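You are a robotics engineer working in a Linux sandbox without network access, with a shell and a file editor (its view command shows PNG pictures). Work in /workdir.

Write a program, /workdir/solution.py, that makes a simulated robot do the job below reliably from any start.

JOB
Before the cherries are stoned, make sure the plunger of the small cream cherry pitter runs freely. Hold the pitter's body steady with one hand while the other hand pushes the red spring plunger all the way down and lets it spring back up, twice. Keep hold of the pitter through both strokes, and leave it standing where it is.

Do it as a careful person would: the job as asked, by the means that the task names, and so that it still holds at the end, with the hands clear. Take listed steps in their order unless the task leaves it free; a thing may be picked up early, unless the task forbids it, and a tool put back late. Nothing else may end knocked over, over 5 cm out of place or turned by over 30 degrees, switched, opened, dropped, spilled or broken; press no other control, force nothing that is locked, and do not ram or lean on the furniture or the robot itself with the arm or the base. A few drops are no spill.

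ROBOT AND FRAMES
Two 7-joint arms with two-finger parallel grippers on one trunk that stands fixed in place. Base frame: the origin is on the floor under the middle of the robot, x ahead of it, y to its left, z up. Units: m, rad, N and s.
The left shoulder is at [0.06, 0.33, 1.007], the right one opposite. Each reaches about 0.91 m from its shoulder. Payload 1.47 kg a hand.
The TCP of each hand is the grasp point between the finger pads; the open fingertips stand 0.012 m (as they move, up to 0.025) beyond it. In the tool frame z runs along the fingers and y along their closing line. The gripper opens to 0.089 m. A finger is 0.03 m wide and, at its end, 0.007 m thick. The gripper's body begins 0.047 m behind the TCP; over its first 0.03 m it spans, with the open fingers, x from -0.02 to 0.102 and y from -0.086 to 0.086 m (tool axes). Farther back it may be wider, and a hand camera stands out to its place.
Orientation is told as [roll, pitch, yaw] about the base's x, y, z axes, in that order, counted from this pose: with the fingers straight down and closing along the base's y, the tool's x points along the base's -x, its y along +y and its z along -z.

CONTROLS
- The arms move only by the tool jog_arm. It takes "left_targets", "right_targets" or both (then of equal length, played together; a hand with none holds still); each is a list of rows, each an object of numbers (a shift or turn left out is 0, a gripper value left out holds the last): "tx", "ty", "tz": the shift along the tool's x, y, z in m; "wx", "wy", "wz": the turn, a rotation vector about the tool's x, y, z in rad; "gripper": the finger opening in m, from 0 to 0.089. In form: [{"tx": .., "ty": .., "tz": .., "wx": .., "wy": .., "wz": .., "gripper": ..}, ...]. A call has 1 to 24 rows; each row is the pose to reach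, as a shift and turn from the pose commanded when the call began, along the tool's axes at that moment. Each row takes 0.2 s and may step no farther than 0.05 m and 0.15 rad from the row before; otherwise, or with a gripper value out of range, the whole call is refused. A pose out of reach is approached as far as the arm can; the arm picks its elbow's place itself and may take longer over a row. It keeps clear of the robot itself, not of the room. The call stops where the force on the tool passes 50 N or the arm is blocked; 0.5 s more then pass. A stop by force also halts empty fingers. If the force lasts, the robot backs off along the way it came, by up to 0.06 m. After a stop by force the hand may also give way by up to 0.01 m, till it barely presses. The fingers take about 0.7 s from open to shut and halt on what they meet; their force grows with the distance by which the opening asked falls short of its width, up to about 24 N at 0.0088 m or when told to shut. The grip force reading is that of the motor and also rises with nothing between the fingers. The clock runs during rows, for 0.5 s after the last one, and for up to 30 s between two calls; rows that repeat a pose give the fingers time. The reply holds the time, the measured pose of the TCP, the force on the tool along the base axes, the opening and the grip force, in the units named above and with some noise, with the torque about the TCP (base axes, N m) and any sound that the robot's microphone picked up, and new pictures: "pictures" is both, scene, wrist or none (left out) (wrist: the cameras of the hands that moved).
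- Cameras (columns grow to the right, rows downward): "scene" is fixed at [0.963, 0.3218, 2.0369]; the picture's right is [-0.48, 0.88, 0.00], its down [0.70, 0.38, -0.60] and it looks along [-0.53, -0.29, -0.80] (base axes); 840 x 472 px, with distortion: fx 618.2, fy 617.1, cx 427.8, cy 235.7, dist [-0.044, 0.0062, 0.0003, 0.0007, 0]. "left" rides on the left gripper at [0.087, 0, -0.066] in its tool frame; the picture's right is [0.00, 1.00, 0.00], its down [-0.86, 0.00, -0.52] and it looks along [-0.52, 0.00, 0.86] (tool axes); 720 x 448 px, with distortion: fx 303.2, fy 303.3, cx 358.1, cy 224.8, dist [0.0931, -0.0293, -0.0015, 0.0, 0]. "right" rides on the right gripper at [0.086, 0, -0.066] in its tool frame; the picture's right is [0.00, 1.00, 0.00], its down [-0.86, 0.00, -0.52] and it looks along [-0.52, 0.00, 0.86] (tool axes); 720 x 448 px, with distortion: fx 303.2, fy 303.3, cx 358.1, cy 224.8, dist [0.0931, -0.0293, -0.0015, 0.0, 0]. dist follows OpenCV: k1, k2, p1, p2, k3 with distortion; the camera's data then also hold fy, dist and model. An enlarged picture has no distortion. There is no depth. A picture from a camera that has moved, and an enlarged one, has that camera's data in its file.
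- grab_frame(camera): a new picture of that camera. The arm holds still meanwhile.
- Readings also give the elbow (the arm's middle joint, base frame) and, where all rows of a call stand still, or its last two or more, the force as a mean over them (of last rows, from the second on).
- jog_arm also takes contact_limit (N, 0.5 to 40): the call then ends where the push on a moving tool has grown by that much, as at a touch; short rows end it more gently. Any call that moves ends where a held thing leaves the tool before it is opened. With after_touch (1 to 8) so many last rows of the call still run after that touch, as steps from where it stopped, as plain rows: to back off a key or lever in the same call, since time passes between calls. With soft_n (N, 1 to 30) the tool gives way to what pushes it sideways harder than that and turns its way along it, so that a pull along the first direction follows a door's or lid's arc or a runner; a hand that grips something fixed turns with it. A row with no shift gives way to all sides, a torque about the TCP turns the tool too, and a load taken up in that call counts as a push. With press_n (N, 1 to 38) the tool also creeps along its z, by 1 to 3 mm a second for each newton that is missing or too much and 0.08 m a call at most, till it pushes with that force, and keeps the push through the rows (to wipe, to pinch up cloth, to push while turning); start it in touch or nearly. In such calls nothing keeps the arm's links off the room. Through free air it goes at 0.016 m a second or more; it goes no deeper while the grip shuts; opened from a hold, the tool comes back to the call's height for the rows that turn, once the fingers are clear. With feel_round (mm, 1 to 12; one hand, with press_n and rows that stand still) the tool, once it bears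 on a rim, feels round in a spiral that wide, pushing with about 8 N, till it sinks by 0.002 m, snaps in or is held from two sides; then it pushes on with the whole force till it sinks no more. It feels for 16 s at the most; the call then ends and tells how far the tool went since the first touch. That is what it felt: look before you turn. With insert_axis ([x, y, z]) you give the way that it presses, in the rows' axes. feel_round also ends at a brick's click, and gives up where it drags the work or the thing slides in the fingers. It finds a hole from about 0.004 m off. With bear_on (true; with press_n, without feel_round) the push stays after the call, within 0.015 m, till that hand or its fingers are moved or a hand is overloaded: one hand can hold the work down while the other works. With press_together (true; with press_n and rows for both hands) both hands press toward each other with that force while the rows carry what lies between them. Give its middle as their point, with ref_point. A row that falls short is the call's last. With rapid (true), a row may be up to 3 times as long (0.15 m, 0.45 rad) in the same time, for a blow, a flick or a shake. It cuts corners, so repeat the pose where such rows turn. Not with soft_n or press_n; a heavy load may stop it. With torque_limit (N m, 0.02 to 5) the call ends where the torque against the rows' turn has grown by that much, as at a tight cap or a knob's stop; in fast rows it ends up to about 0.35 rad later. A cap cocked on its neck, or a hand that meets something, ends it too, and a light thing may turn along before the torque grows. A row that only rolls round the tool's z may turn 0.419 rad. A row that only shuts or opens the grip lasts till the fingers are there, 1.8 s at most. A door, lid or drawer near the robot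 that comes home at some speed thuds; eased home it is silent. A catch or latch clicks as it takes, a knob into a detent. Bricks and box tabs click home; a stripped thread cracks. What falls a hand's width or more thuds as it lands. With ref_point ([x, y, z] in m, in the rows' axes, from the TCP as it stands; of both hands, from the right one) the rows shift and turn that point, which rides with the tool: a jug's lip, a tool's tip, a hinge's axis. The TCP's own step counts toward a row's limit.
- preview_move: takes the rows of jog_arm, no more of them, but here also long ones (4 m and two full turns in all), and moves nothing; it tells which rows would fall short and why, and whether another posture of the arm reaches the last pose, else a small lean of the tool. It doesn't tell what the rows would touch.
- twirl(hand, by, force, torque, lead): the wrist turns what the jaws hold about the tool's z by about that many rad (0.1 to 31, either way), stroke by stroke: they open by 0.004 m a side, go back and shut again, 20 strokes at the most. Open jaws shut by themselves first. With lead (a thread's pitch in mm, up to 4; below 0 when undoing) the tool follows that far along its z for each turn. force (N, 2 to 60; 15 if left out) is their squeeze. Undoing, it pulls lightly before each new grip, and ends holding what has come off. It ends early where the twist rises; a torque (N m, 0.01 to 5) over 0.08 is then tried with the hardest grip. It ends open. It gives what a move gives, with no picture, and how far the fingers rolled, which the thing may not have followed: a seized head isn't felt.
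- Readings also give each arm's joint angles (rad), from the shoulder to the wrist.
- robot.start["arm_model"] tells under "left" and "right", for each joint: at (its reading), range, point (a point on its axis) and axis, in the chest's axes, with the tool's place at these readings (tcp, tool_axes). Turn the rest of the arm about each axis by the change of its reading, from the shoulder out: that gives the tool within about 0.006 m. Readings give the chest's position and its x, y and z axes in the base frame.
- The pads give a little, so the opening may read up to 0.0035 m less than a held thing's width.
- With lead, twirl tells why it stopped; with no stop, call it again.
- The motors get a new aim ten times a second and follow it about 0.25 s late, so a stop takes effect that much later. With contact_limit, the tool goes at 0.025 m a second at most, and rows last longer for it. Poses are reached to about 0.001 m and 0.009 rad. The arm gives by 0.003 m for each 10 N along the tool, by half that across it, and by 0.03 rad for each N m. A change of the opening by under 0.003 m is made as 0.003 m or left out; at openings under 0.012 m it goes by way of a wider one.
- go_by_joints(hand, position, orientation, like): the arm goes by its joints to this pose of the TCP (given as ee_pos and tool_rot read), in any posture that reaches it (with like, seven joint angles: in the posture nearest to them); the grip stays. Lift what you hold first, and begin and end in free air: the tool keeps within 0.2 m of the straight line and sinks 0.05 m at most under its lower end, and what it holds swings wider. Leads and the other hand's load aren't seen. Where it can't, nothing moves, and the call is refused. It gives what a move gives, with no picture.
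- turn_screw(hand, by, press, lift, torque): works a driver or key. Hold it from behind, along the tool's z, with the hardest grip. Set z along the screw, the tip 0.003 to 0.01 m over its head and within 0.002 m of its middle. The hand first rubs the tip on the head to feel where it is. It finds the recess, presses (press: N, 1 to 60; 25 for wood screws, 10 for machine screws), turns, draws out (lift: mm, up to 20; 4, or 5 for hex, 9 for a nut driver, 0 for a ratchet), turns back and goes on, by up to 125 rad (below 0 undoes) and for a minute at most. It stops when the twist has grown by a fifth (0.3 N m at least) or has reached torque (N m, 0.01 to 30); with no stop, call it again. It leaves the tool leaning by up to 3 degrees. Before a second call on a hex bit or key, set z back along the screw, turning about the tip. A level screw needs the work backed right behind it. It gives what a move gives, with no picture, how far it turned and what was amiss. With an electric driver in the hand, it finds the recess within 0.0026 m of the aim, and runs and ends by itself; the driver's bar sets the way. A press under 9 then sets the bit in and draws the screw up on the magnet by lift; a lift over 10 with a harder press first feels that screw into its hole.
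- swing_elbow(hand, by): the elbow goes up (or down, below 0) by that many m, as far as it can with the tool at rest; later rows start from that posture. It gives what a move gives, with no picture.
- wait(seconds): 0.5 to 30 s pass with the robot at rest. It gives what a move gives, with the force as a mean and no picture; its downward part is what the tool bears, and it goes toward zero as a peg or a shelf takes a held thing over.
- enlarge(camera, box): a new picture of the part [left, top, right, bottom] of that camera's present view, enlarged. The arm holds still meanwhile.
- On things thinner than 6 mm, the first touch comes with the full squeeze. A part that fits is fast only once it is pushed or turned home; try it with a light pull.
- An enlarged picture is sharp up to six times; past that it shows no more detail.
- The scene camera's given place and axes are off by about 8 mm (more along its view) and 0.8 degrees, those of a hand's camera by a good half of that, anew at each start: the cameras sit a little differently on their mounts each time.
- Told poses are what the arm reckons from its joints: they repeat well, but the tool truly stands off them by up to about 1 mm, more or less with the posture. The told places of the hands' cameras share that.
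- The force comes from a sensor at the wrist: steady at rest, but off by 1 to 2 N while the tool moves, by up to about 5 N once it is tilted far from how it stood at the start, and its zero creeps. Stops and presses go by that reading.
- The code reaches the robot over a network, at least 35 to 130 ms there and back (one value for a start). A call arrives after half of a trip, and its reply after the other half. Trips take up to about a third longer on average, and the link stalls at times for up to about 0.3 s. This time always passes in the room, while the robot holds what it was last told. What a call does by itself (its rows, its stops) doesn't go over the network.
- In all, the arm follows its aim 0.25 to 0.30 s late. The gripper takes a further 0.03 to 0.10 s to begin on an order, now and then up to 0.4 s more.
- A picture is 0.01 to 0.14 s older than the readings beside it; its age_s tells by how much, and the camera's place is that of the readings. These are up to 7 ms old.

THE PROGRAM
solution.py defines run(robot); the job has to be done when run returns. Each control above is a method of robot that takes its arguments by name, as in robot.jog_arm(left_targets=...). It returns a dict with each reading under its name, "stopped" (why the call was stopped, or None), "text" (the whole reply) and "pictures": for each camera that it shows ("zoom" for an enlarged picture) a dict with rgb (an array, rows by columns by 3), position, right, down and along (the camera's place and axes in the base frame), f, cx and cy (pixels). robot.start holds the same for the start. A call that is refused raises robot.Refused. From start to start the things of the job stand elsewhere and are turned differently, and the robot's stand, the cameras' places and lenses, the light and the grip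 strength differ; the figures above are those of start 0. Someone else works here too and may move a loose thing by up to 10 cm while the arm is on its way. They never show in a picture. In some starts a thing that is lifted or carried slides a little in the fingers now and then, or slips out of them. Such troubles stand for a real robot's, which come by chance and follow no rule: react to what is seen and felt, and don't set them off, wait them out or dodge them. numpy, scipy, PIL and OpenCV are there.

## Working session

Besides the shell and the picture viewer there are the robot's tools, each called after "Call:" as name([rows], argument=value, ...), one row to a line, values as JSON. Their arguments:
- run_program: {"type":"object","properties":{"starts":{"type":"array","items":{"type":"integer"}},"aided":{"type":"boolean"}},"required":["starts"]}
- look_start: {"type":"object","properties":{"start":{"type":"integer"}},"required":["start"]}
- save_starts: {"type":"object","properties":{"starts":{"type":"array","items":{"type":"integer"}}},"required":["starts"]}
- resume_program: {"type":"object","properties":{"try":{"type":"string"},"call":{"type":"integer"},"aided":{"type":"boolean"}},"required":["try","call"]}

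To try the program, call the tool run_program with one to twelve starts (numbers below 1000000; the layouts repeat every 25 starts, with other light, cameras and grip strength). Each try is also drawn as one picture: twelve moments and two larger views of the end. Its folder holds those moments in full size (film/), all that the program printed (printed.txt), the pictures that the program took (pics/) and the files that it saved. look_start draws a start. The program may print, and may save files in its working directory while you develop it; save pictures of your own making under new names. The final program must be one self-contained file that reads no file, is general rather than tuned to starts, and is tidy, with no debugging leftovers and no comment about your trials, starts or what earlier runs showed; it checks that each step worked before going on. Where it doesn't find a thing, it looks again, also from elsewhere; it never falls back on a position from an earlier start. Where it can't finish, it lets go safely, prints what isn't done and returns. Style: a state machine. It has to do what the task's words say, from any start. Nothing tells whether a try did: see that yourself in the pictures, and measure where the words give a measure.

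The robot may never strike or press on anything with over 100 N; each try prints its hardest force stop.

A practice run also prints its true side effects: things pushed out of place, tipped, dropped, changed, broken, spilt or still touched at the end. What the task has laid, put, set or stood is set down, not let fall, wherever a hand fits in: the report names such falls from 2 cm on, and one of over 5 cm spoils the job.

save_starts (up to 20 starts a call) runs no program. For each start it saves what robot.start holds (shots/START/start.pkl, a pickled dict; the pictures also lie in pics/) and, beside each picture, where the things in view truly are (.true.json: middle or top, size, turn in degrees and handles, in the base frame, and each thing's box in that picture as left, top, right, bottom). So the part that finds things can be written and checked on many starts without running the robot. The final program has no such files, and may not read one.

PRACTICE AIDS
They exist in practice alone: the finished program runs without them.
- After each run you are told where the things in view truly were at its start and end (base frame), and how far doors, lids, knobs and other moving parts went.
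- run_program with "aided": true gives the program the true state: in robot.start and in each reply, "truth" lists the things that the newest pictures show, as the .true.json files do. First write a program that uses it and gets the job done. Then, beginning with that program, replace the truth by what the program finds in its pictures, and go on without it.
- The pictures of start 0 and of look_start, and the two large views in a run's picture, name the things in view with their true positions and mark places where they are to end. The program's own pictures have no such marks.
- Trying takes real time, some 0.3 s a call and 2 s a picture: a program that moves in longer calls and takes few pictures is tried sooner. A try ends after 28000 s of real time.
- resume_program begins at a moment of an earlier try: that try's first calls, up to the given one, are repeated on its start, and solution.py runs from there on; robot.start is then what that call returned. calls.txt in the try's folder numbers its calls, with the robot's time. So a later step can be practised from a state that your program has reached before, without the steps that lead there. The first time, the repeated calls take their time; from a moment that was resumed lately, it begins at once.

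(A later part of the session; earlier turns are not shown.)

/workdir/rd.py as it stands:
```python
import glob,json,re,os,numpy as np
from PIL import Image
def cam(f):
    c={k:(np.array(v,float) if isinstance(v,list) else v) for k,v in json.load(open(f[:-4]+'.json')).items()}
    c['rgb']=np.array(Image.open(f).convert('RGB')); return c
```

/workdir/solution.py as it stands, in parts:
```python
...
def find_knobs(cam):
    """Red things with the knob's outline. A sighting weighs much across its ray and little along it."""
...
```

Call:
run_program(starts=[15224,271819,314168,577221,662606,141420,173213,223604,866016,693111,918318,480001])

```text
start 15224: the program ran to its end; ended at 66 s after 50 calls; force stops 0; side effects: none; picture: runs/021_start15224/film.png
truly, at the start (base frame, m): cherry pitter middle [0.58, -0.05, 0.969], turned 90.0 degrees; pitter plunger middle [0.591, -0.05, 1.096], slid to -0.0 (shut 0.0, open 0.066); seltzer maker middle [0.645, -0.3, 1.08], turned 90.0 degrees; sealing collar middle [0.684, -0.3, 1.198], slid to 0.0006 (shut 0.0, open 0.037); pecan sheller lever middle [0.628, 0.18, 1.082], turned to 80.0 degrees (shut 0.0, open 80.0)
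truly, at the end (base frame, m): cherry pitter middle [0.58, -0.05, 0.969], turned 90.0 degrees; pitter plunger middle [0.591, -0.05, 1.096], slid to -0.0 (shut 0.0, open 0.066); pecan sheller lever middle [0.628, 0.18, 1.082], turned to 80.0 degrees (shut 0.0, open 80.0); seltzer maker middle [0.645, -0.3, 1.08], turned 90.0 degrees; sealing collar middle [0.684, -0.3, 1.198], slid to 0.0006 (shut 0.0, open 0.037); citrus press lever middle [0.625, 0.51, 1.232], turned to 80.0 degrees (shut 0.0, open 80.0)
truly, parts that move: pitter plunger slides from 0 (shut) to 66 (open) mm: -0 at the start, -0 to 66 on the way, -0 at the end; sealing collar slides from 0 (shut) to 37 (open) mm: 0.6 at the start, 0.6 to 0.6 on the way, 0.6 at the end; pecan sheller lever turns from 0 (shut) to 80 (open) degrees: 80 at the start, 80 to 80 on the way, 80 at the end; citrus press lever turns from 0 (shut) to 80 (open) degrees: 80 at the start, 80 to 80 on the way, 80 at the end; gas key slides from 0 (shut) to 2 (open) mm: -0 at the start, -0 to -0 on the way, -0 at the end
The knob is at (0.592, -0.049, 1.123); the right hand holds, the left one pushes.
Stroke 1: the knob stops 0.068 m down, under 17 N.
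Stroke 1: the knob has sprung back up.
Stroke 2: the knob stops 0.068 m down, under 16 N.
Stroke 2: the knob has sprung back up.
Done: the plunger runs freely and the pitter stands where it stood.

start 271819: the program ran to its end; ended at 73 s after 50 calls; force stops 0; side effects: none; picture: runs/021_start271819/film.png
truly, at the start (base frame, m): cherry pitter middle [0.689, 0.122, 0.969], turned 90.0 degrees; pitter plunger middle [0.7, 0.122, 1.096], slid to -0.0 (shut 0.0, open 0.066); seltzer maker middle [0.645, -0.25, 1.08], turned 90.0 degrees; sealing collar middle [0.684, -0.25, 1.198], slid to 0.0006 (shut 0.0, open 0.037); pecan sheller lever middle [0.628, 0.23, 1.082], turned to 80.0 degrees (shut 0.0, open 80.0)
truly, at the end (base frame, m): cherry pitter middle [0.689, 0.124, 0.969], turned 89.0 degrees; pitter plunger middle [0.7, 0.124, 1.096], slid to -0.0 (shut 0.0, open 0.066); pecan sheller lever middle [0.628, 0.23, 1.082], turned to 80.0 degrees (shut 0.0, open 80.0); gas key middle [0.68, -0.25, 1.262], slid to -0.0 (shut 0.0, open 0.002); seltzer maker middle [0.645, -0.25, 1.08], turned 90.0 degrees; pecan sheller middle [0.72, 0.23, 0.937], turned 90.0 degrees
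truly, parts that move: pitter plunger slides from 0 (shut) to 66 (open) mm: -0 at the start, -0 to 66 on the way, -0 at the end; sealing collar slides from 0 (shut) to 37 (open) mm: 0.6 at the start, 0.6 to 0.6 on the way, 0.6 at the end; pecan sheller lever turns from 0 (shut) to 80 (open) degrees: 80 at the start, 80 to 80 on the way, 80 at the end; gas key slides from 0 (shut) to 2 (open) mm: -0 at the start, -0 to -0 on the way, -0 at the end
The knob is at (0.699, 0.122, 1.122); the left hand holds, the right one pushes.
Stroke 1: the knob stops 0.068 m down, under 13 N.
Stroke 1: the knob has sprung back up.
Stroke 2: the knob stops 0.067 m down, under 14 N.
Stroke 2: the knob has sprung back up.
Done: the plunger runs freely and the pitter stands where it stood.

start 314168: the program ran to its end; ended at 73 s after 52 calls; force stops 0; side effects: none; picture: runs/021_start314168/film.png
truly, at the start (base frame, m): cherry pitter middle [0.639, 0.071, 0.969], turned 90.0 degrees; pitter plunger middle [0.65, 0.071, 1.096], slid to -0.0 (shut 0.0, open 0.066); pecan sheller lever middle [0.578, 0.18, 1.082], turned to 80.0 degrees (shut 0.0, open 80.0); seltzer maker middle [0.595, -0.3, 1.08], turned 90.0 degrees; gas key middle [0.63, -0.3, 1.262], slid to -0.0 (shut 0.0, open 0.002); sealing collar middle [0.634, -0.3, 1.198], slid to 0.0006 (shut 0.0, open 0.037)
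truly, at the end (base frame, m): cherry pitter middle [0.639, 0.073, 0.969], turned 89.0 degrees; pitter plunger middle [0.649, 0.072, 1.096], slid to -0.0 (shut 0.0, open 0.066); pecan sheller lever middle [0.578, 0.18, 1.082], turned to 80.0 degrees (shut 0.0, open 80.0); gas key middle [0.63, -0.3, 1.262], slid to -0.0 (shut 0.0, open 0.002); sealing collar middle [0.634, -0.3, 1.198], slid to 0.0006 (shut 0.0, open 0.037); seltzer maker middle [0.595, -0.3, 1.08], turned 90.0 degrees; pecan sheller middle [0.67, 0.18, 0.937], turned 90.0 degrees
truly, parts that move: pitter plunger slides from 0 (shut) to 66 (open) mm: -0 at the start, -0 to 66 on the way, -0 at the end; pecan sheller lever turns from 0 (shut) to 80 (open) degrees: 80 at the start, 80 to 80 on the way, 80 at the end; gas key slides from 0 (shut) to 2 (open) mm: -0 at the start, -0 to -0 on the way, -0 at the end; sealing collar slides from 0 (shut) to 37 (open) mm: 0.6 at the start, 0.6 to 0.6 on the way, 0.6 at the end; citrus press lever turns from 0 (shut) to 80 (open) degrees: 80 at the start, 80 to 80 on the way, 80 at the end
The knob is at (0.650, 0.072, 1.124); the left hand holds, the right one pushes.
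Stroke 1: the knob stops 0.069 m down, under 15 N.
Stroke 1: the knob has sprung back up.
Stroke 2: the knob stops 0.070 m down, under 14 N.
Stroke 2: the knob has sprung back up.
Done: the plunger runs freely and the pitter stands where it stood.

start 577221: the program ran to its end; ended at 68 s after 50 calls; force stops 0; side effects: none; picture: runs/021_start577221/film.png
truly, at the start (base frame, m): cherry pitter middle [0.601, -0.05, 0.969], turned 90.0 degrees; pitter plunger middle [0.612, -0.05, 1.096], slid to -0.0 (shut 0.0, open 0.066); pecan sheller lever middle [0.628, 0.18, 1.082], turned to 80.0 degrees (shut 0.0, open 80.0); seltzer maker middle [0.645, -0.3, 1.08], turned 90.0 degrees; gas key middle [0.68, -0.3, 1.262], slid to -0.0 (shut 0.0, open 0.002); sealing collar middle [0.684, -0.3, 1.198], slid to 0.0006 (shut 0.0, open 0.037)
truly, at the end (base frame, m): cherry pitter middle [0.601, -0.05, 0.969], turned 90.0 degrees; pitter plunger middle [0.612, -0.05, 1.096], slid to -0.0 (shut 0.0, open 0.066); pecan sheller lever middle [0.628, 0.18, 1.082], turned to 80.0 degrees (shut 0.0, open 80.0); seltzer maker middle [0.645, -0.3, 1.08], turned 90.0 degrees; sealing collar middle [0.684, -0.3, 1.198], slid to 0.0006 (shut 0.0, open 0.037); gas key middle [0.68, -0.3, 1.262], slid to -0.0 (shut 0.0, open 0.002)
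truly, parts that move: pitter plunger slides from 0 (shut) to 66 (open) mm: -0 at the start, -0 to 66 on the way, -0 at the end; pecan sheller lever turns from 0 (shut) to 80 (open) degrees: 80 at the start, 80 to 80 on the way, 80 at the end; gas key slides from 0 (shut) to 2 (open) mm: -0 at the start, -0 to -0 on the way, -0 at the end; sealing collar slides from 0 (shut) to 37 (open) mm: 0.6 at the start, 0.6 to 0.6 on the way, 0.6 at the end; citrus press lever turns from 0 (shut) to 80 (open) degrees: 80 at the start, 80 to 80 on the way, 80 at the end
The knob is at (0.611, -0.049, 1.123); the right hand holds, the left one pushes.
Stroke 1: the knob stops 0.068 m down, under 15 N.
Stroke 1: the knob has sprung back up.
Stroke 2: the knob stops 0.068 m down, under 18 N.
Stroke 2: the knob has sprung back up.
Done: the plunger runs freely and the pitter stands where it stood.

start 662606: the program ran to its end; ended at 71 s after 51 calls; force stops 0; side effects: none; picture: runs/021_start662606/film.png
truly, at the start (base frame, m): cherry pitter middle [0.639, -0.115, 0.969], turned 90.0 degrees; pitter plunger middle [0.65, -0.115, 1.096], slid to -0.0 (shut 0.0, open 0.066); seltzer maker middle [0.595, -0.25, 1.08], turned 90.0 degrees; gas key middle [0.63, -0.25, 1.262], slid to -0.0 (shut 0.0, open 0.002); pecan sheller lever middle [0.578, 0.23, 1.082], turned to 80.0 degrees (shut 0.0, open 80.0); sealing collar middle [0.634, -0.25, 1.198], slid to 0.0006 (shut 0.0, open 0.037)
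truly, at the end (base frame, m): cherry pitter middle [0.639, -0.116, 0.969], turned 90.0 degrees; pitter plunger middle [0.65, -0.116, 1.096], slid to -0.0 (shut 0.0, open 0.066); seltzer maker middle [0.595, -0.25, 1.08], turned 90.0 degrees; sealing collar middle [0.634, -0.25, 1.198], slid to 0.0006 (shut 0.0, open 0.037); gas key middle [0.63, -0.25, 1.262], slid to -0.0 (shut 0.0, open 0.002); pecan sheller lever middle [0.578, 0.23, 1.082], turned to 80.0 degrees (shut 0.0, open 80.0)
truly, parts that move: pitter plunger slides from 0 (shut) to 66 (open) mm: -0 at the start, -0 to 66 on the way, -0 at the end; gas key slides from 0 (shut) to 2 (open) mm: -0 at the start, -0 to -0 on the way, -0 at the end; pecan sheller lever turns from 0 (shut) to 80 (open) degrees: 80 at the start, 80 to 80 on the way, 80 at the end; sealing collar slides from 0 (shut) to 37 (open) mm: 0.6 at the start, 0.6 to 0.6 on the way, 0.6 at the end; ice crusher crank turns from 0 (shut) to 360 (open) degrees: -0 at the start, -0 to -0 on the way, -0 at the end
The knob is at (0.649, -0.115, 1.124); the right hand holds, the left one pushes.
Stroke 1: the knob stops 0.069 m down, under 13 N.
Stroke 1: the knob has sprung back up.
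Stroke 2: the knob stops 0.070 m down, under 14 N.
Stroke 2: the knob has sprung back up.
Done: the plunger runs freely and the pitter stands where it stood.

start 141420: the program ran to its end; ended at 69 s after 50 calls; force stops 0; side effects: none; picture: runs/021_start141420/film.png
truly, at the start (base frame, m): cherry pitter middle [0.589, -0.116, 0.969], turned 90.0 degrees; pitter plunger middle [0.6, -0.116, 1.096], slid to -0.0 (shut 0.0, open 0.066); gas key middle [0.58, -0.25, 1.262], slid to -0.0 (shut 0.0, open 0.002); seltzer maker middle [0.545, -0.25, 1.08], turned 90.0 degrees; sealing collar middle [0.584, -0.25, 1.198], slid to 0.0006 (shut 0.0, open 0.037); pecan sheller lever middle [0.528, 0.23, 1.082], turned to 80.0 degrees (shut 0.0, open 80.0); ice crusher crank middle [0.57, -0.467, 1.129], turned to -0.0 degrees (shut 0.0, open 360.0)
truly, at the end (base frame, m): cherry pitter middle [0.589, -0.117, 0.969], turned 89.0 degrees; pitter plunger middle [0.6, -0.117, 1.096], slid to -0.0 (shut 0.0, open 0.066); seltzer maker middle [0.545, -0.25, 1.08], turned 90.0 degrees; sealing collar middle [0.584, -0.25, 1.198], slid to 0.0006 (shut 0.0, open 0.037); gas key middle [0.58, -0.25, 1.262], slid to -0.0 (shut 0.0, open 0.002); pecan sheller lever middle [0.528, 0.23, 1.082], turned to 80.0 degrees (shut 0.0, open 80.0); ice crusher crank middle [0.57, -0.467, 1.129], turned to -0.0 degrees (shut 0.0, open 360.0)
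truly, parts that move: pitter plunger slides from 0 (shut) to 66 (open) mm: -0 at the start, -0 to 66 on the way, -0 at the end; gas key slides from 0 (shut) to 2 (open) mm: -0 at the start, -0 to -0 on the way, -0 at the end; sealing collar slides from 0 (shut) to 37 (open) mm: 0.6 at the start, 0.6 to 0.6 on the way, 0.6 at the end; pecan sheller lever turns from 0 (shut) to 80 (open) degrees: 80 at the start, 80 to 80 on the way, 80 at the end; ice crusher crank turns from 0 (shut) to 360 (open) degrees: -0 at the start, -0 to -0 on the way, -0 at the end; citrus press lever turns from 0 (shut) to 80 (open) degrees: 80 at the start, 80 to 80 on the way, 80 at the end
The knob is at (0.599, -0.115, 1.122); the right hand holds, the left one pushes.
Stroke 1: the knob stops 0.068 m down, under 14 N.
Stroke 1: the knob has sprung back up.
Stroke 2: the knob stops 0.068 m down, under 14 N.
Stroke 2: the knob has sprung back up.
Done: the plunger runs freely and the pitter stands where it stood.

start 173213: the program ran to its end; ended at 68 s after 50 calls; force stops 0; side effects: none; picture: runs/021_start173213/film.png
truly, at the start (base frame, m): cherry pitter middle [0.639, 0.116, 0.969], turned 90.0 degrees; pitter plunger middle [0.65, 0.116, 1.096], slid to -0.0 (shut 0.0, open 0.066); pecan sheller lever middle [0.578, 0.23, 1.082], turned to 80.0 degrees (shut 0.0, open 80.0); seltzer maker middle [0.595, -0.25, 1.08], turned 90.0 degrees; sealing collar middle [0.634, -0.25, 1.198], slid to 0.0006 (shut 0.0, open 0.037); citrus press lever middle [0.575, 0.56, 1.232], turned to 80.0 degrees (shut 0.0, open 80.0)
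truly, at the end (base frame, m): cherry pitter middle [0.638, 0.119, 0.969], turned 90.0 degrees; pitter plunger middle [0.649, 0.119, 1.096], slid to -0.0 (shut 0.0, open 0.066); gas key middle [0.63, -0.25, 1.262], slid to -0.0 (shut 0.0, open 0.002); pecan sheller lever middle [0.578, 0.23, 1.082], turned to 80.0 degrees (shut 0.0, open 80.0); seltzer maker middle [0.595, -0.25, 1.08], turned 90.0 degrees; pecan sheller middle [0.67, 0.23, 0.937], turned 90.0 degrees
truly, parts that move: pitter plunger slides from 0 (shut) to 66 (open) mm: -0 at the start, -0 to 66 on the way, -0 at the end; pecan sheller lever turns from 0 (shut) to 80 (open) degrees: 80 at the start, 80 to 80 on the way, 80 at the end; sealing collar slides from 0 (shut) to 37 (open) mm: 0.6 at the start, 0.6 to 0.6 on the way, 0.6 at the end; citrus press lever turns from 0 (shut) to 80 (open) degrees: 80 at the start, 80 to 80 on the way, 80 at the end; ice crusher crank turns from 0 (shut) to 360 (open) degrees: -0 at the start, -0 to -0 on the way, -0 at the end; gas key slides from 0 (shut) to 2 (open) mm: -0 at the start, -0 to -0 on the way, -0 at the end
The knob is at (0.649, 0.117, 1.123); the left hand holds, the right one pushes.
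Stroke 1: the knob stops 0.068 m down, under 12 N.
Stroke 1: the knob has sprung back up.
Stroke 2: the knob stops 0.068 m down, under 14 N.
Stroke 2: the knob has sprung back up.
Done: the plunger runs freely and the pitter stands where it stood.

start 223604: the program ran to its end; ended at 70 s after 50 calls; force stops 0; side effects: none; picture: runs/021_start223604/film.png
truly, at the start (base frame, m): cherry pitter middle [0.639, 0.158, 0.969], turned 90.0 degrees; pitter plunger middle [0.65, 0.158, 1.096], slid to -0.0 (shut 0.0, open 0.066); seltzer maker middle [0.595, -0.2, 1.08], turned 90.0 degrees; gas key middle [0.63, -0.2, 1.262], slid to -0.0 (shut 0.0, open 0.002); sealing collar middle [0.634, -0.2, 1.198], slid to 0.0006 (shut 0.0, open 0.037); pecan sheller lever middle [0.578, 0.28, 1.082], turned to 80.0 degrees (shut 0.0, open 80.0)
truly, at the end (base frame, m): cherry pitter middle [0.639, 0.159, 0.969], turned 89.0 degrees; pitter plunger middle [0.65, 0.159, 1.096], slid to -0.0 (shut 0.0, open 0.066); gas key middle [0.63, -0.2, 1.262], slid to -0.0 (shut 0.0, open 0.002); pecan sheller lever middle [0.578, 0.28, 1.082], turned to 80.0 degrees (shut 0.0, open 80.0); sealing collar middle [0.634, -0.2, 1.198], slid to 0.0006 (shut 0.0, open 0.037); seltzer maker middle [0.595, -0.2, 1.08], turned 90.0 degrees; pecan sheller middle [0.67, 0.28, 0.937], turned 90.0 degrees; ice crusher crank middle [0.62, -0.417, 1.129], turned to -0.0 degrees (shut 0.0, open 360.0)
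truly, parts that move: pitter plunger slides from 0 (shut) to 66 (open) mm: -0 at the start, -0 to 66 on the way, -0 at the end; gas key slides from 0 (shut) to 2 (open) mm: -0 at the start, -0 to -0 on the way, -0 at the end; sealing collar slides from 0 (shut) to 37 (open) mm: 0.6 at the start, 0.6 to 0.6 on the way, 0.6 at the end; pecan sheller lever turns from 0 (shut) to 80 (open) degrees: 80 at the start, 80 to 80 on the way, 80 at the end; ice crusher crank turns from 0 (shut) to 360 (open) degrees: -0 at the start, -0 to -0 on the way, -0 at the end
The knob is at (0.650, 0.159, 1.122); the left hand holds, the right one pushes.
Stroke 1: the knob stops 0.067 m down, under 13 N.
Stroke 1: the knob has sprung back up.
Stroke 2: the knob stops 0.067 m down, under 13 N.
Stroke 2: the knob has sprung back up.
Done: the plunger runs freely and the pitter stands where it stood.

start 866016: the program ran to its end; ended at 67 s after 50 calls; force stops 0; side effects: none; picture: runs/021_start866016/film.png
truly, at the start (base frame, m): cherry pitter middle [0.552, 0.0, 0.969], turned 90.0 degrees; pitter plunger middle [0.563, 0.0, 1.096], slid to -0.0 (shut 0.0, open 0.066); seltzer maker middle [0.595, -0.25, 1.08], turned 90.0 degrees; gas key middle [0.63, -0.25, 1.262], slid to -0.0 (shut 0.0, open 0.002); pecan sheller lever middle [0.578, 0.23, 1.082], turned to 80.0 degrees (shut 0.0, open 80.0); sealing collar middle [0.634, -0.25, 1.198], slid to 0.0006 (shut 0.0, open 0.037)
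truly, at the end (base frame, m): cherry pitter middle [0.552, 0.0, 0.969], turned 90.0 degrees; pitter plunger middle [0.563, 0.0, 1.096], slid to -0.0 (shut 0.0, open 0.066); pecan sheller lever middle [0.578, 0.23, 1.082], turned to 80.0 degrees (shut 0.0, open 80.0); seltzer maker middle [0.595, -0.25, 1.08], turned 90.0 degrees; sealing collar middle [0.634, -0.25, 1.198], slid to 0.0006 (shut 0.0, open 0.037); gas key middle [0.63, -0.25, 1.262], slid to -0.0 (shut 0.0, open 0.002); pecan sheller middle [0.67, 0.23, 0.937], turned 90.0 degrees
truly, parts that move: pitter plunger slides from 0 (shut) to 66 (open) mm: -0 at the start, -0 to 66 on the way, -0 at the end; gas key slides from 0 (shut) to 2 (open) mm: -0 at the start, -0 to -0 on the way, -0 at the end; pecan sheller lever turns from 0 (shut) to 80 (open) degrees: 80 at the start, 80 to 80 on the way, 80 at the end; sealing collar slides from 0 (shut) to 37 (open) mm: 0.6 at the start, 0.6 to 0.6 on the way, 0.6 at the end; citrus press lever turns from 0 (shut) to 80 (open) degrees: 80 at the start, 80 to 80 on the way, 80 at the end; ice crusher crank turns from 0 (shut) to 360 (open) degrees: -0 at the start, -0 to -0 on the way, -0 at the end
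The knob is at (0.562, 0.001, 1.125); the right hand holds, the left one pushes.
Stroke 1: the knob stops 0.070 m down, under 15 N.
Stroke 1: the knob has sprung back up.
Stroke 2: the knob stops 0.070 m down, under 14 N.
Stroke 2: the knob has sprung back up.
Done: the plunger runs freely and the pitter stands where it stood.

start 693111: the program ran to its end; ended at 69 s after 50 calls; force stops 0; side effects: none; picture: runs/021_start693111/film.png
truly, at the start (base frame, m): cherry pitter middle [0.639, -0.061, 0.969], turned 90.0 degrees; pitter plunger middle [0.65, -0.061, 1.096], slid to -0.0 (shut 0.0, open 0.066); seltzer maker middle [0.595, -0.2, 1.08], turned 90.0 degrees; gas key middle [0.63, -0.2, 1.262], slid to -0.0 (shut 0.0, open 0.002); sealing collar middle [0.634, -0.2, 1.198], slid to 0.0006 (shut 0.0, open 0.037); pecan sheller lever middle [0.578, 0.28, 1.082], turned to 80.0 degrees (shut 0.0, open 80.0)
truly, at the end (base frame, m): cherry pitter middle [0.64, -0.061, 0.969], turned 90.0 degrees; pitter plunger middle [0.65, -0.061, 1.096], slid to -0.0 (shut 0.0, open 0.066); seltzer maker middle [0.595, -0.2, 1.08], turned 90.0 degrees; sealing collar middle [0.634, -0.2, 1.198], slid to 0.0006 (shut 0.0, open 0.037); gas key middle [0.63, -0.2, 1.262], slid to -0.0 (shut 0.0, open 0.002); pecan sheller lever middle [0.578, 0.28, 1.082], turned to 80.0 degrees (shut 0.0, open 80.0)
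truly, parts that move: pitter plunger slides from 0 (shut) to 66 (open) mm: -0 at the start, -0 to 66 on the way, -0 at the end; gas key slides from 0 (shut) to 2 (open) mm: -0 at the start, -0 to -0 on the way, -0 at the end; sealing collar slides from 0 (shut) to 37 (open) mm: 0.6 at the start, 0.6 to 0.6 on the way, 0.6 at the end; pecan sheller lever turns from 0 (shut) to 80 (open) degrees: 80 at the start, 80 to 80 on the way, 80 at the end; ice crusher crank turns from 0 (shut) to 360 (open) degrees: -0 at the start, -0 to -0 on the way, -0 at the end
The knob is at (0.650, -0.061, 1.123); the right hand holds, the left one pushes.
Stroke 1: the knob stops 0.068 m down, under 13 N.
Stroke 1: the knob has sprung back up.
Stroke 2: the knob stops 0.067 m down, under 14 N.
Stroke 2: the knob has sprung back up.
Done: the plunger runs freely and the pitter stands where it stood.

start 918318: the program ran to its end; ended at 71 s after 50 calls; force stops 0; side effects: none; picture: runs/021_start918318/film.png
truly, at the start (base frame, m): cherry pitter middle [0.639, 0.071, 0.969], turned 90.0 degrees; pitter plunger middle [0.65, 0.071, 1.096], slid to -0.0 (shut 0.0, open 0.066); pecan sheller lever middle [0.578, 0.18, 1.082], turned to 80.0 degrees (shut 0.0, open 80.0); seltzer maker middle [0.595, -0.3, 1.08], turned 90.0 degrees; sealing collar middle [0.634, -0.3, 1.198], slid to 0.0006 (shut 0.0, open 0.037)
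truly, at the end (base frame, m): cherry pitter middle [0.639, 0.072, 0.969], turned 90.0 degrees; pitter plunger middle [0.649, 0.072, 1.096], slid to -0.0 (shut 0.0, open 0.066); pecan sheller lever middle [0.578, 0.18, 1.082], turned to 80.0 degrees (shut 0.0, open 80.0); gas key middle [0.63, -0.3, 1.262], slid to -0.0 (shut 0.0, open 0.002); seltzer maker middle [0.595, -0.3, 1.08], turned 90.0 degrees; pecan sheller middle [0.67, 0.18, 0.937], turned 90.0 degrees
truly, parts that move: pitter plunger slides from 0 (shut) to 66 (open) mm: -0 at the start, -0 to 66 on the way, -0 at the end; pecan sheller lever turns from 0 (shut) to 80 (open) degrees: 80 at the start, 80 to 80 on the way, 80 at the end; sealing collar slides from 0 (shut) to 37 (open) mm: 0.6 at the start, 0.6 to 0.6 on the way, 0.6 at the end; citrus press lever turns from 0 (shut) to 80 (open) degrees: 80 at the start, 80 to 80 on the way, 80 at the end; gas key slides from 0 (shut) to 2 (open) mm: -0 at the start, -0 to -0 on the way, -0 at the end
The knob is at (0.650, 0.072, 1.123); the left hand holds, the right one pushes.
Stroke 1: the knob stops 0.068 m down, under 12 N.
Stroke 1: the knob has sprung back up.
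Stroke 2: the knob stops 0.068 m down, under 14 N.
Stroke 2: the knob has sprung back up.
Done: the plunger runs freely and the pitter stands where it stood.

start 480001: the program ran to its end; ended at 69 s after 50 calls; force stops 0; side effects: none; picture: runs/021_start480001/film.png
truly, at the start (base frame, m): cherry pitter middle [0.639, -0.1, 0.969], turned 90.0 degrees; pitter plunger middle [0.65, -0.1, 1.096], slid to -0.0 (shut 0.0, open 0.066); gas key middle [0.63, -0.25, 1.262], slid to -0.0 (shut 0.0, open 0.002); seltzer maker middle [0.595, -0.25, 1.08], turned 90.0 degrees; pecan sheller lever middle [0.578, 0.23, 1.082], turned to 80.0 degrees (shut 0.0, open 80.0); sealing collar middle [0.634, -0.25, 1.198], slid to 0.0006 (shut 0.0, open 0.037)
truly, at the end (base frame, m): cherry pitter middle [0.639, -0.101, 0.969], turned 89.0 degrees; pitter plunger middle [0.65, -0.101, 1.096], slid to -0.0 (shut 0.0, open 0.066); seltzer maker middle [0.595, -0.25, 1.08], turned 90.0 degrees; sealing collar middle [0.634, -0.25, 1.198], slid to 0.0006 (shut 0.0, open 0.037); gas key middle [0.63, -0.25, 1.262], slid to -0.0 (shut 0.0, open 0.002); pecan sheller lever middle [0.578, 0.23, 1.082], turned to 80.0 degrees (shut 0.0, open 80.0)
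truly, parts that move: pitter plunger slides from 0 (shut) to 66 (open) mm: -0 at the start, -0 to 66 on the way, -0 at the end; gas key slides from 0 (shut) to 2 (open) mm: -0 at the start, -0 to -0 on the way, -0 at the end; pecan sheller lever turns from 0 (shut) to 80 (open) degrees: 80 at the start, 80 to 80 on the way, 80 at the end; sealing collar slides from 0 (shut) to 37 (open) mm: 0.6 at the start, 0.6 to 0.6 on the way, 0.6 at the end; ice crusher crank turns from 0 (shut) to 360 (open) degrees: -0 at the start, -0 to -0 on the way, -0 at the end
The knob is at (0.651, -0.099, 1.123); the right hand holds, the left one pushes.
Stroke 1: the knob stops 0.068 m down, under 13 N.
Stroke 1: the knob has sprung back up.
Stroke 2: the knob stops 0.069 m down, under 14 N.
Stroke 2: the knob has sprung back up.
Done: the plunger runs freely and the pitter stands where it stood.
```

View /workdir/runs/020_start11815/film.png

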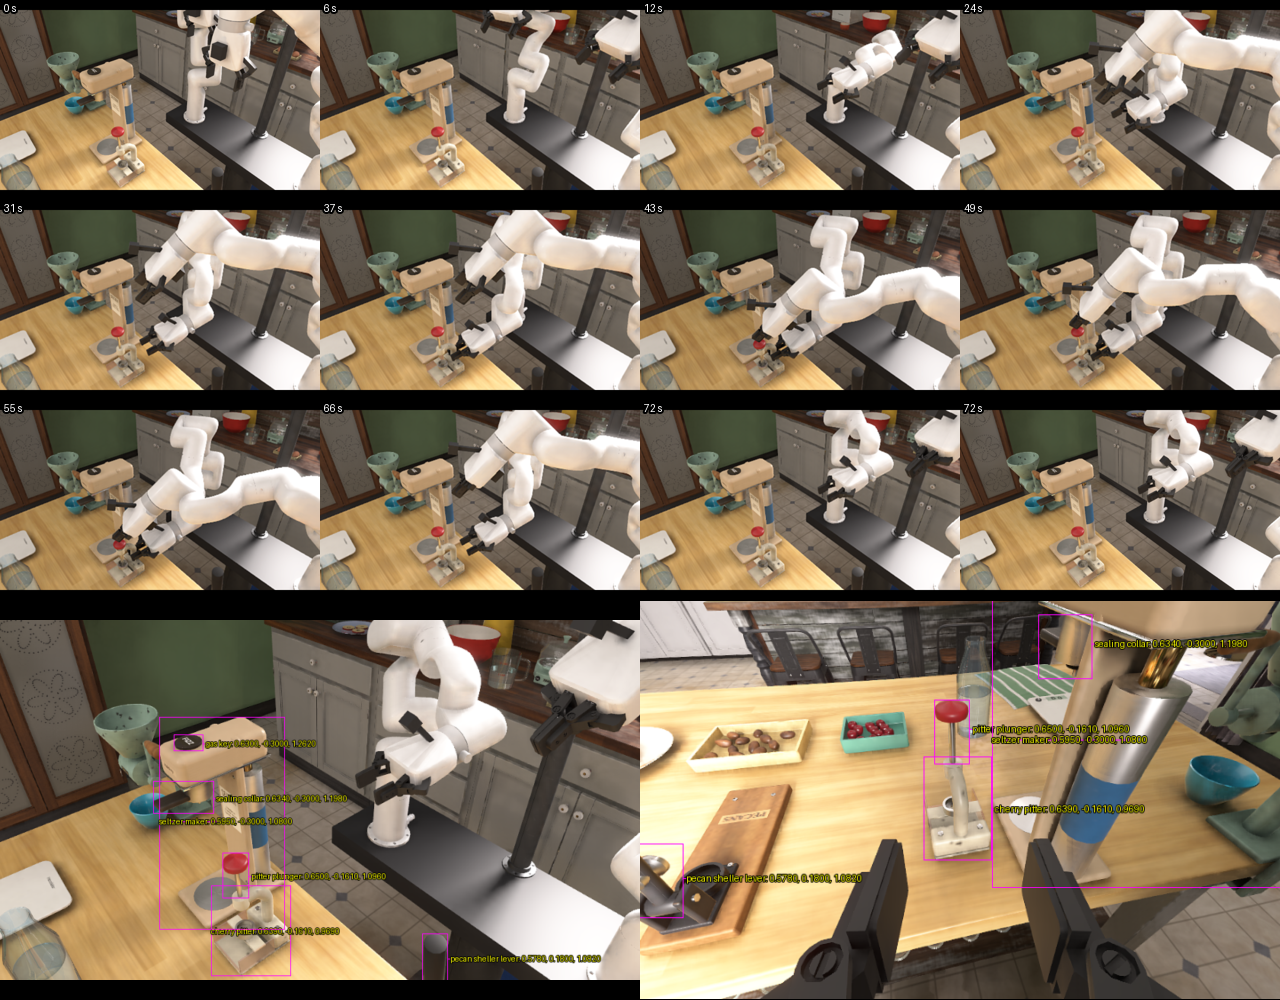

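```bash
cd /workdir; cmp solution.py runs/021_start480001/solution.py && echo same; grep -nE "open\(|pickle|truth|TODO|debug|imwrite" solution.py
cat > t15.py <<'EOF'
from rd import *; import solution as so, ast
np.set_printoptions(precision=2,suppress=True,linewidth=200)
low=[]; retries=0
for d in sorted(glob.glob('runs/018_*')+glob.glob('runs/020_*')+glob.glob('runs/021_*')):
    fs=[f for f in sorted(glob.glob(d+'/pics/*.png')) if 'scene' not in f and not f.split('/')[-1].startswith('000')]
    cov=[max([k.cover for k in so.find_knobs(cam(f))],default=0) for f in fs[2:]]
    retries+= any(l.split(':')[0].isupper() for l in open(d+'/printed.txt') if ':' in l)
    low.append((round(min(cov),2),d.split('start')[1],len(fs)))
print(len(low),'tries; with a setback:',retries); print(sorted(low)[:10])
src=open('solution.py').read(); t=ast.parse(src)
import re
names=[n.name for n in ast.walk(t) if isinstance(n,(ast.FunctionDef,ast.ClassDef))]+[x.id for n in t.body if isinstance(n,ast.Assign) for x in n.targets]+[a.asname or a.name for n in t.body if isinstance(n,(ast.Import,ast.ImportFrom)) for a in n.names]
print('used once:',[n for n in names if len(re.findall(r'\b'+n+r'\b',src))<2])
EOF
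python3 t15.py
```

```text
same
36 tries; with a setback: 0
[(np.float64(0.86), '918318', 13), (np.float64(0.89), '7408', 13), (np.float64(0.92), '14123', 13), (np.float64(0.92), '223604', 13), (np.float64(0.92), '3002', 13), (np.float64(0.92), '9612', 13), (np.float64(0.94), '173213', 13), (np.float64(0.94), '213', 13), (np.float64(0.94), '218', 13), (np.float64(0.94), '4103', 13)]
used once: ['unfold', 'survey', 'approach', 'let_up', 'release', 'inspect', 'retreat']
```

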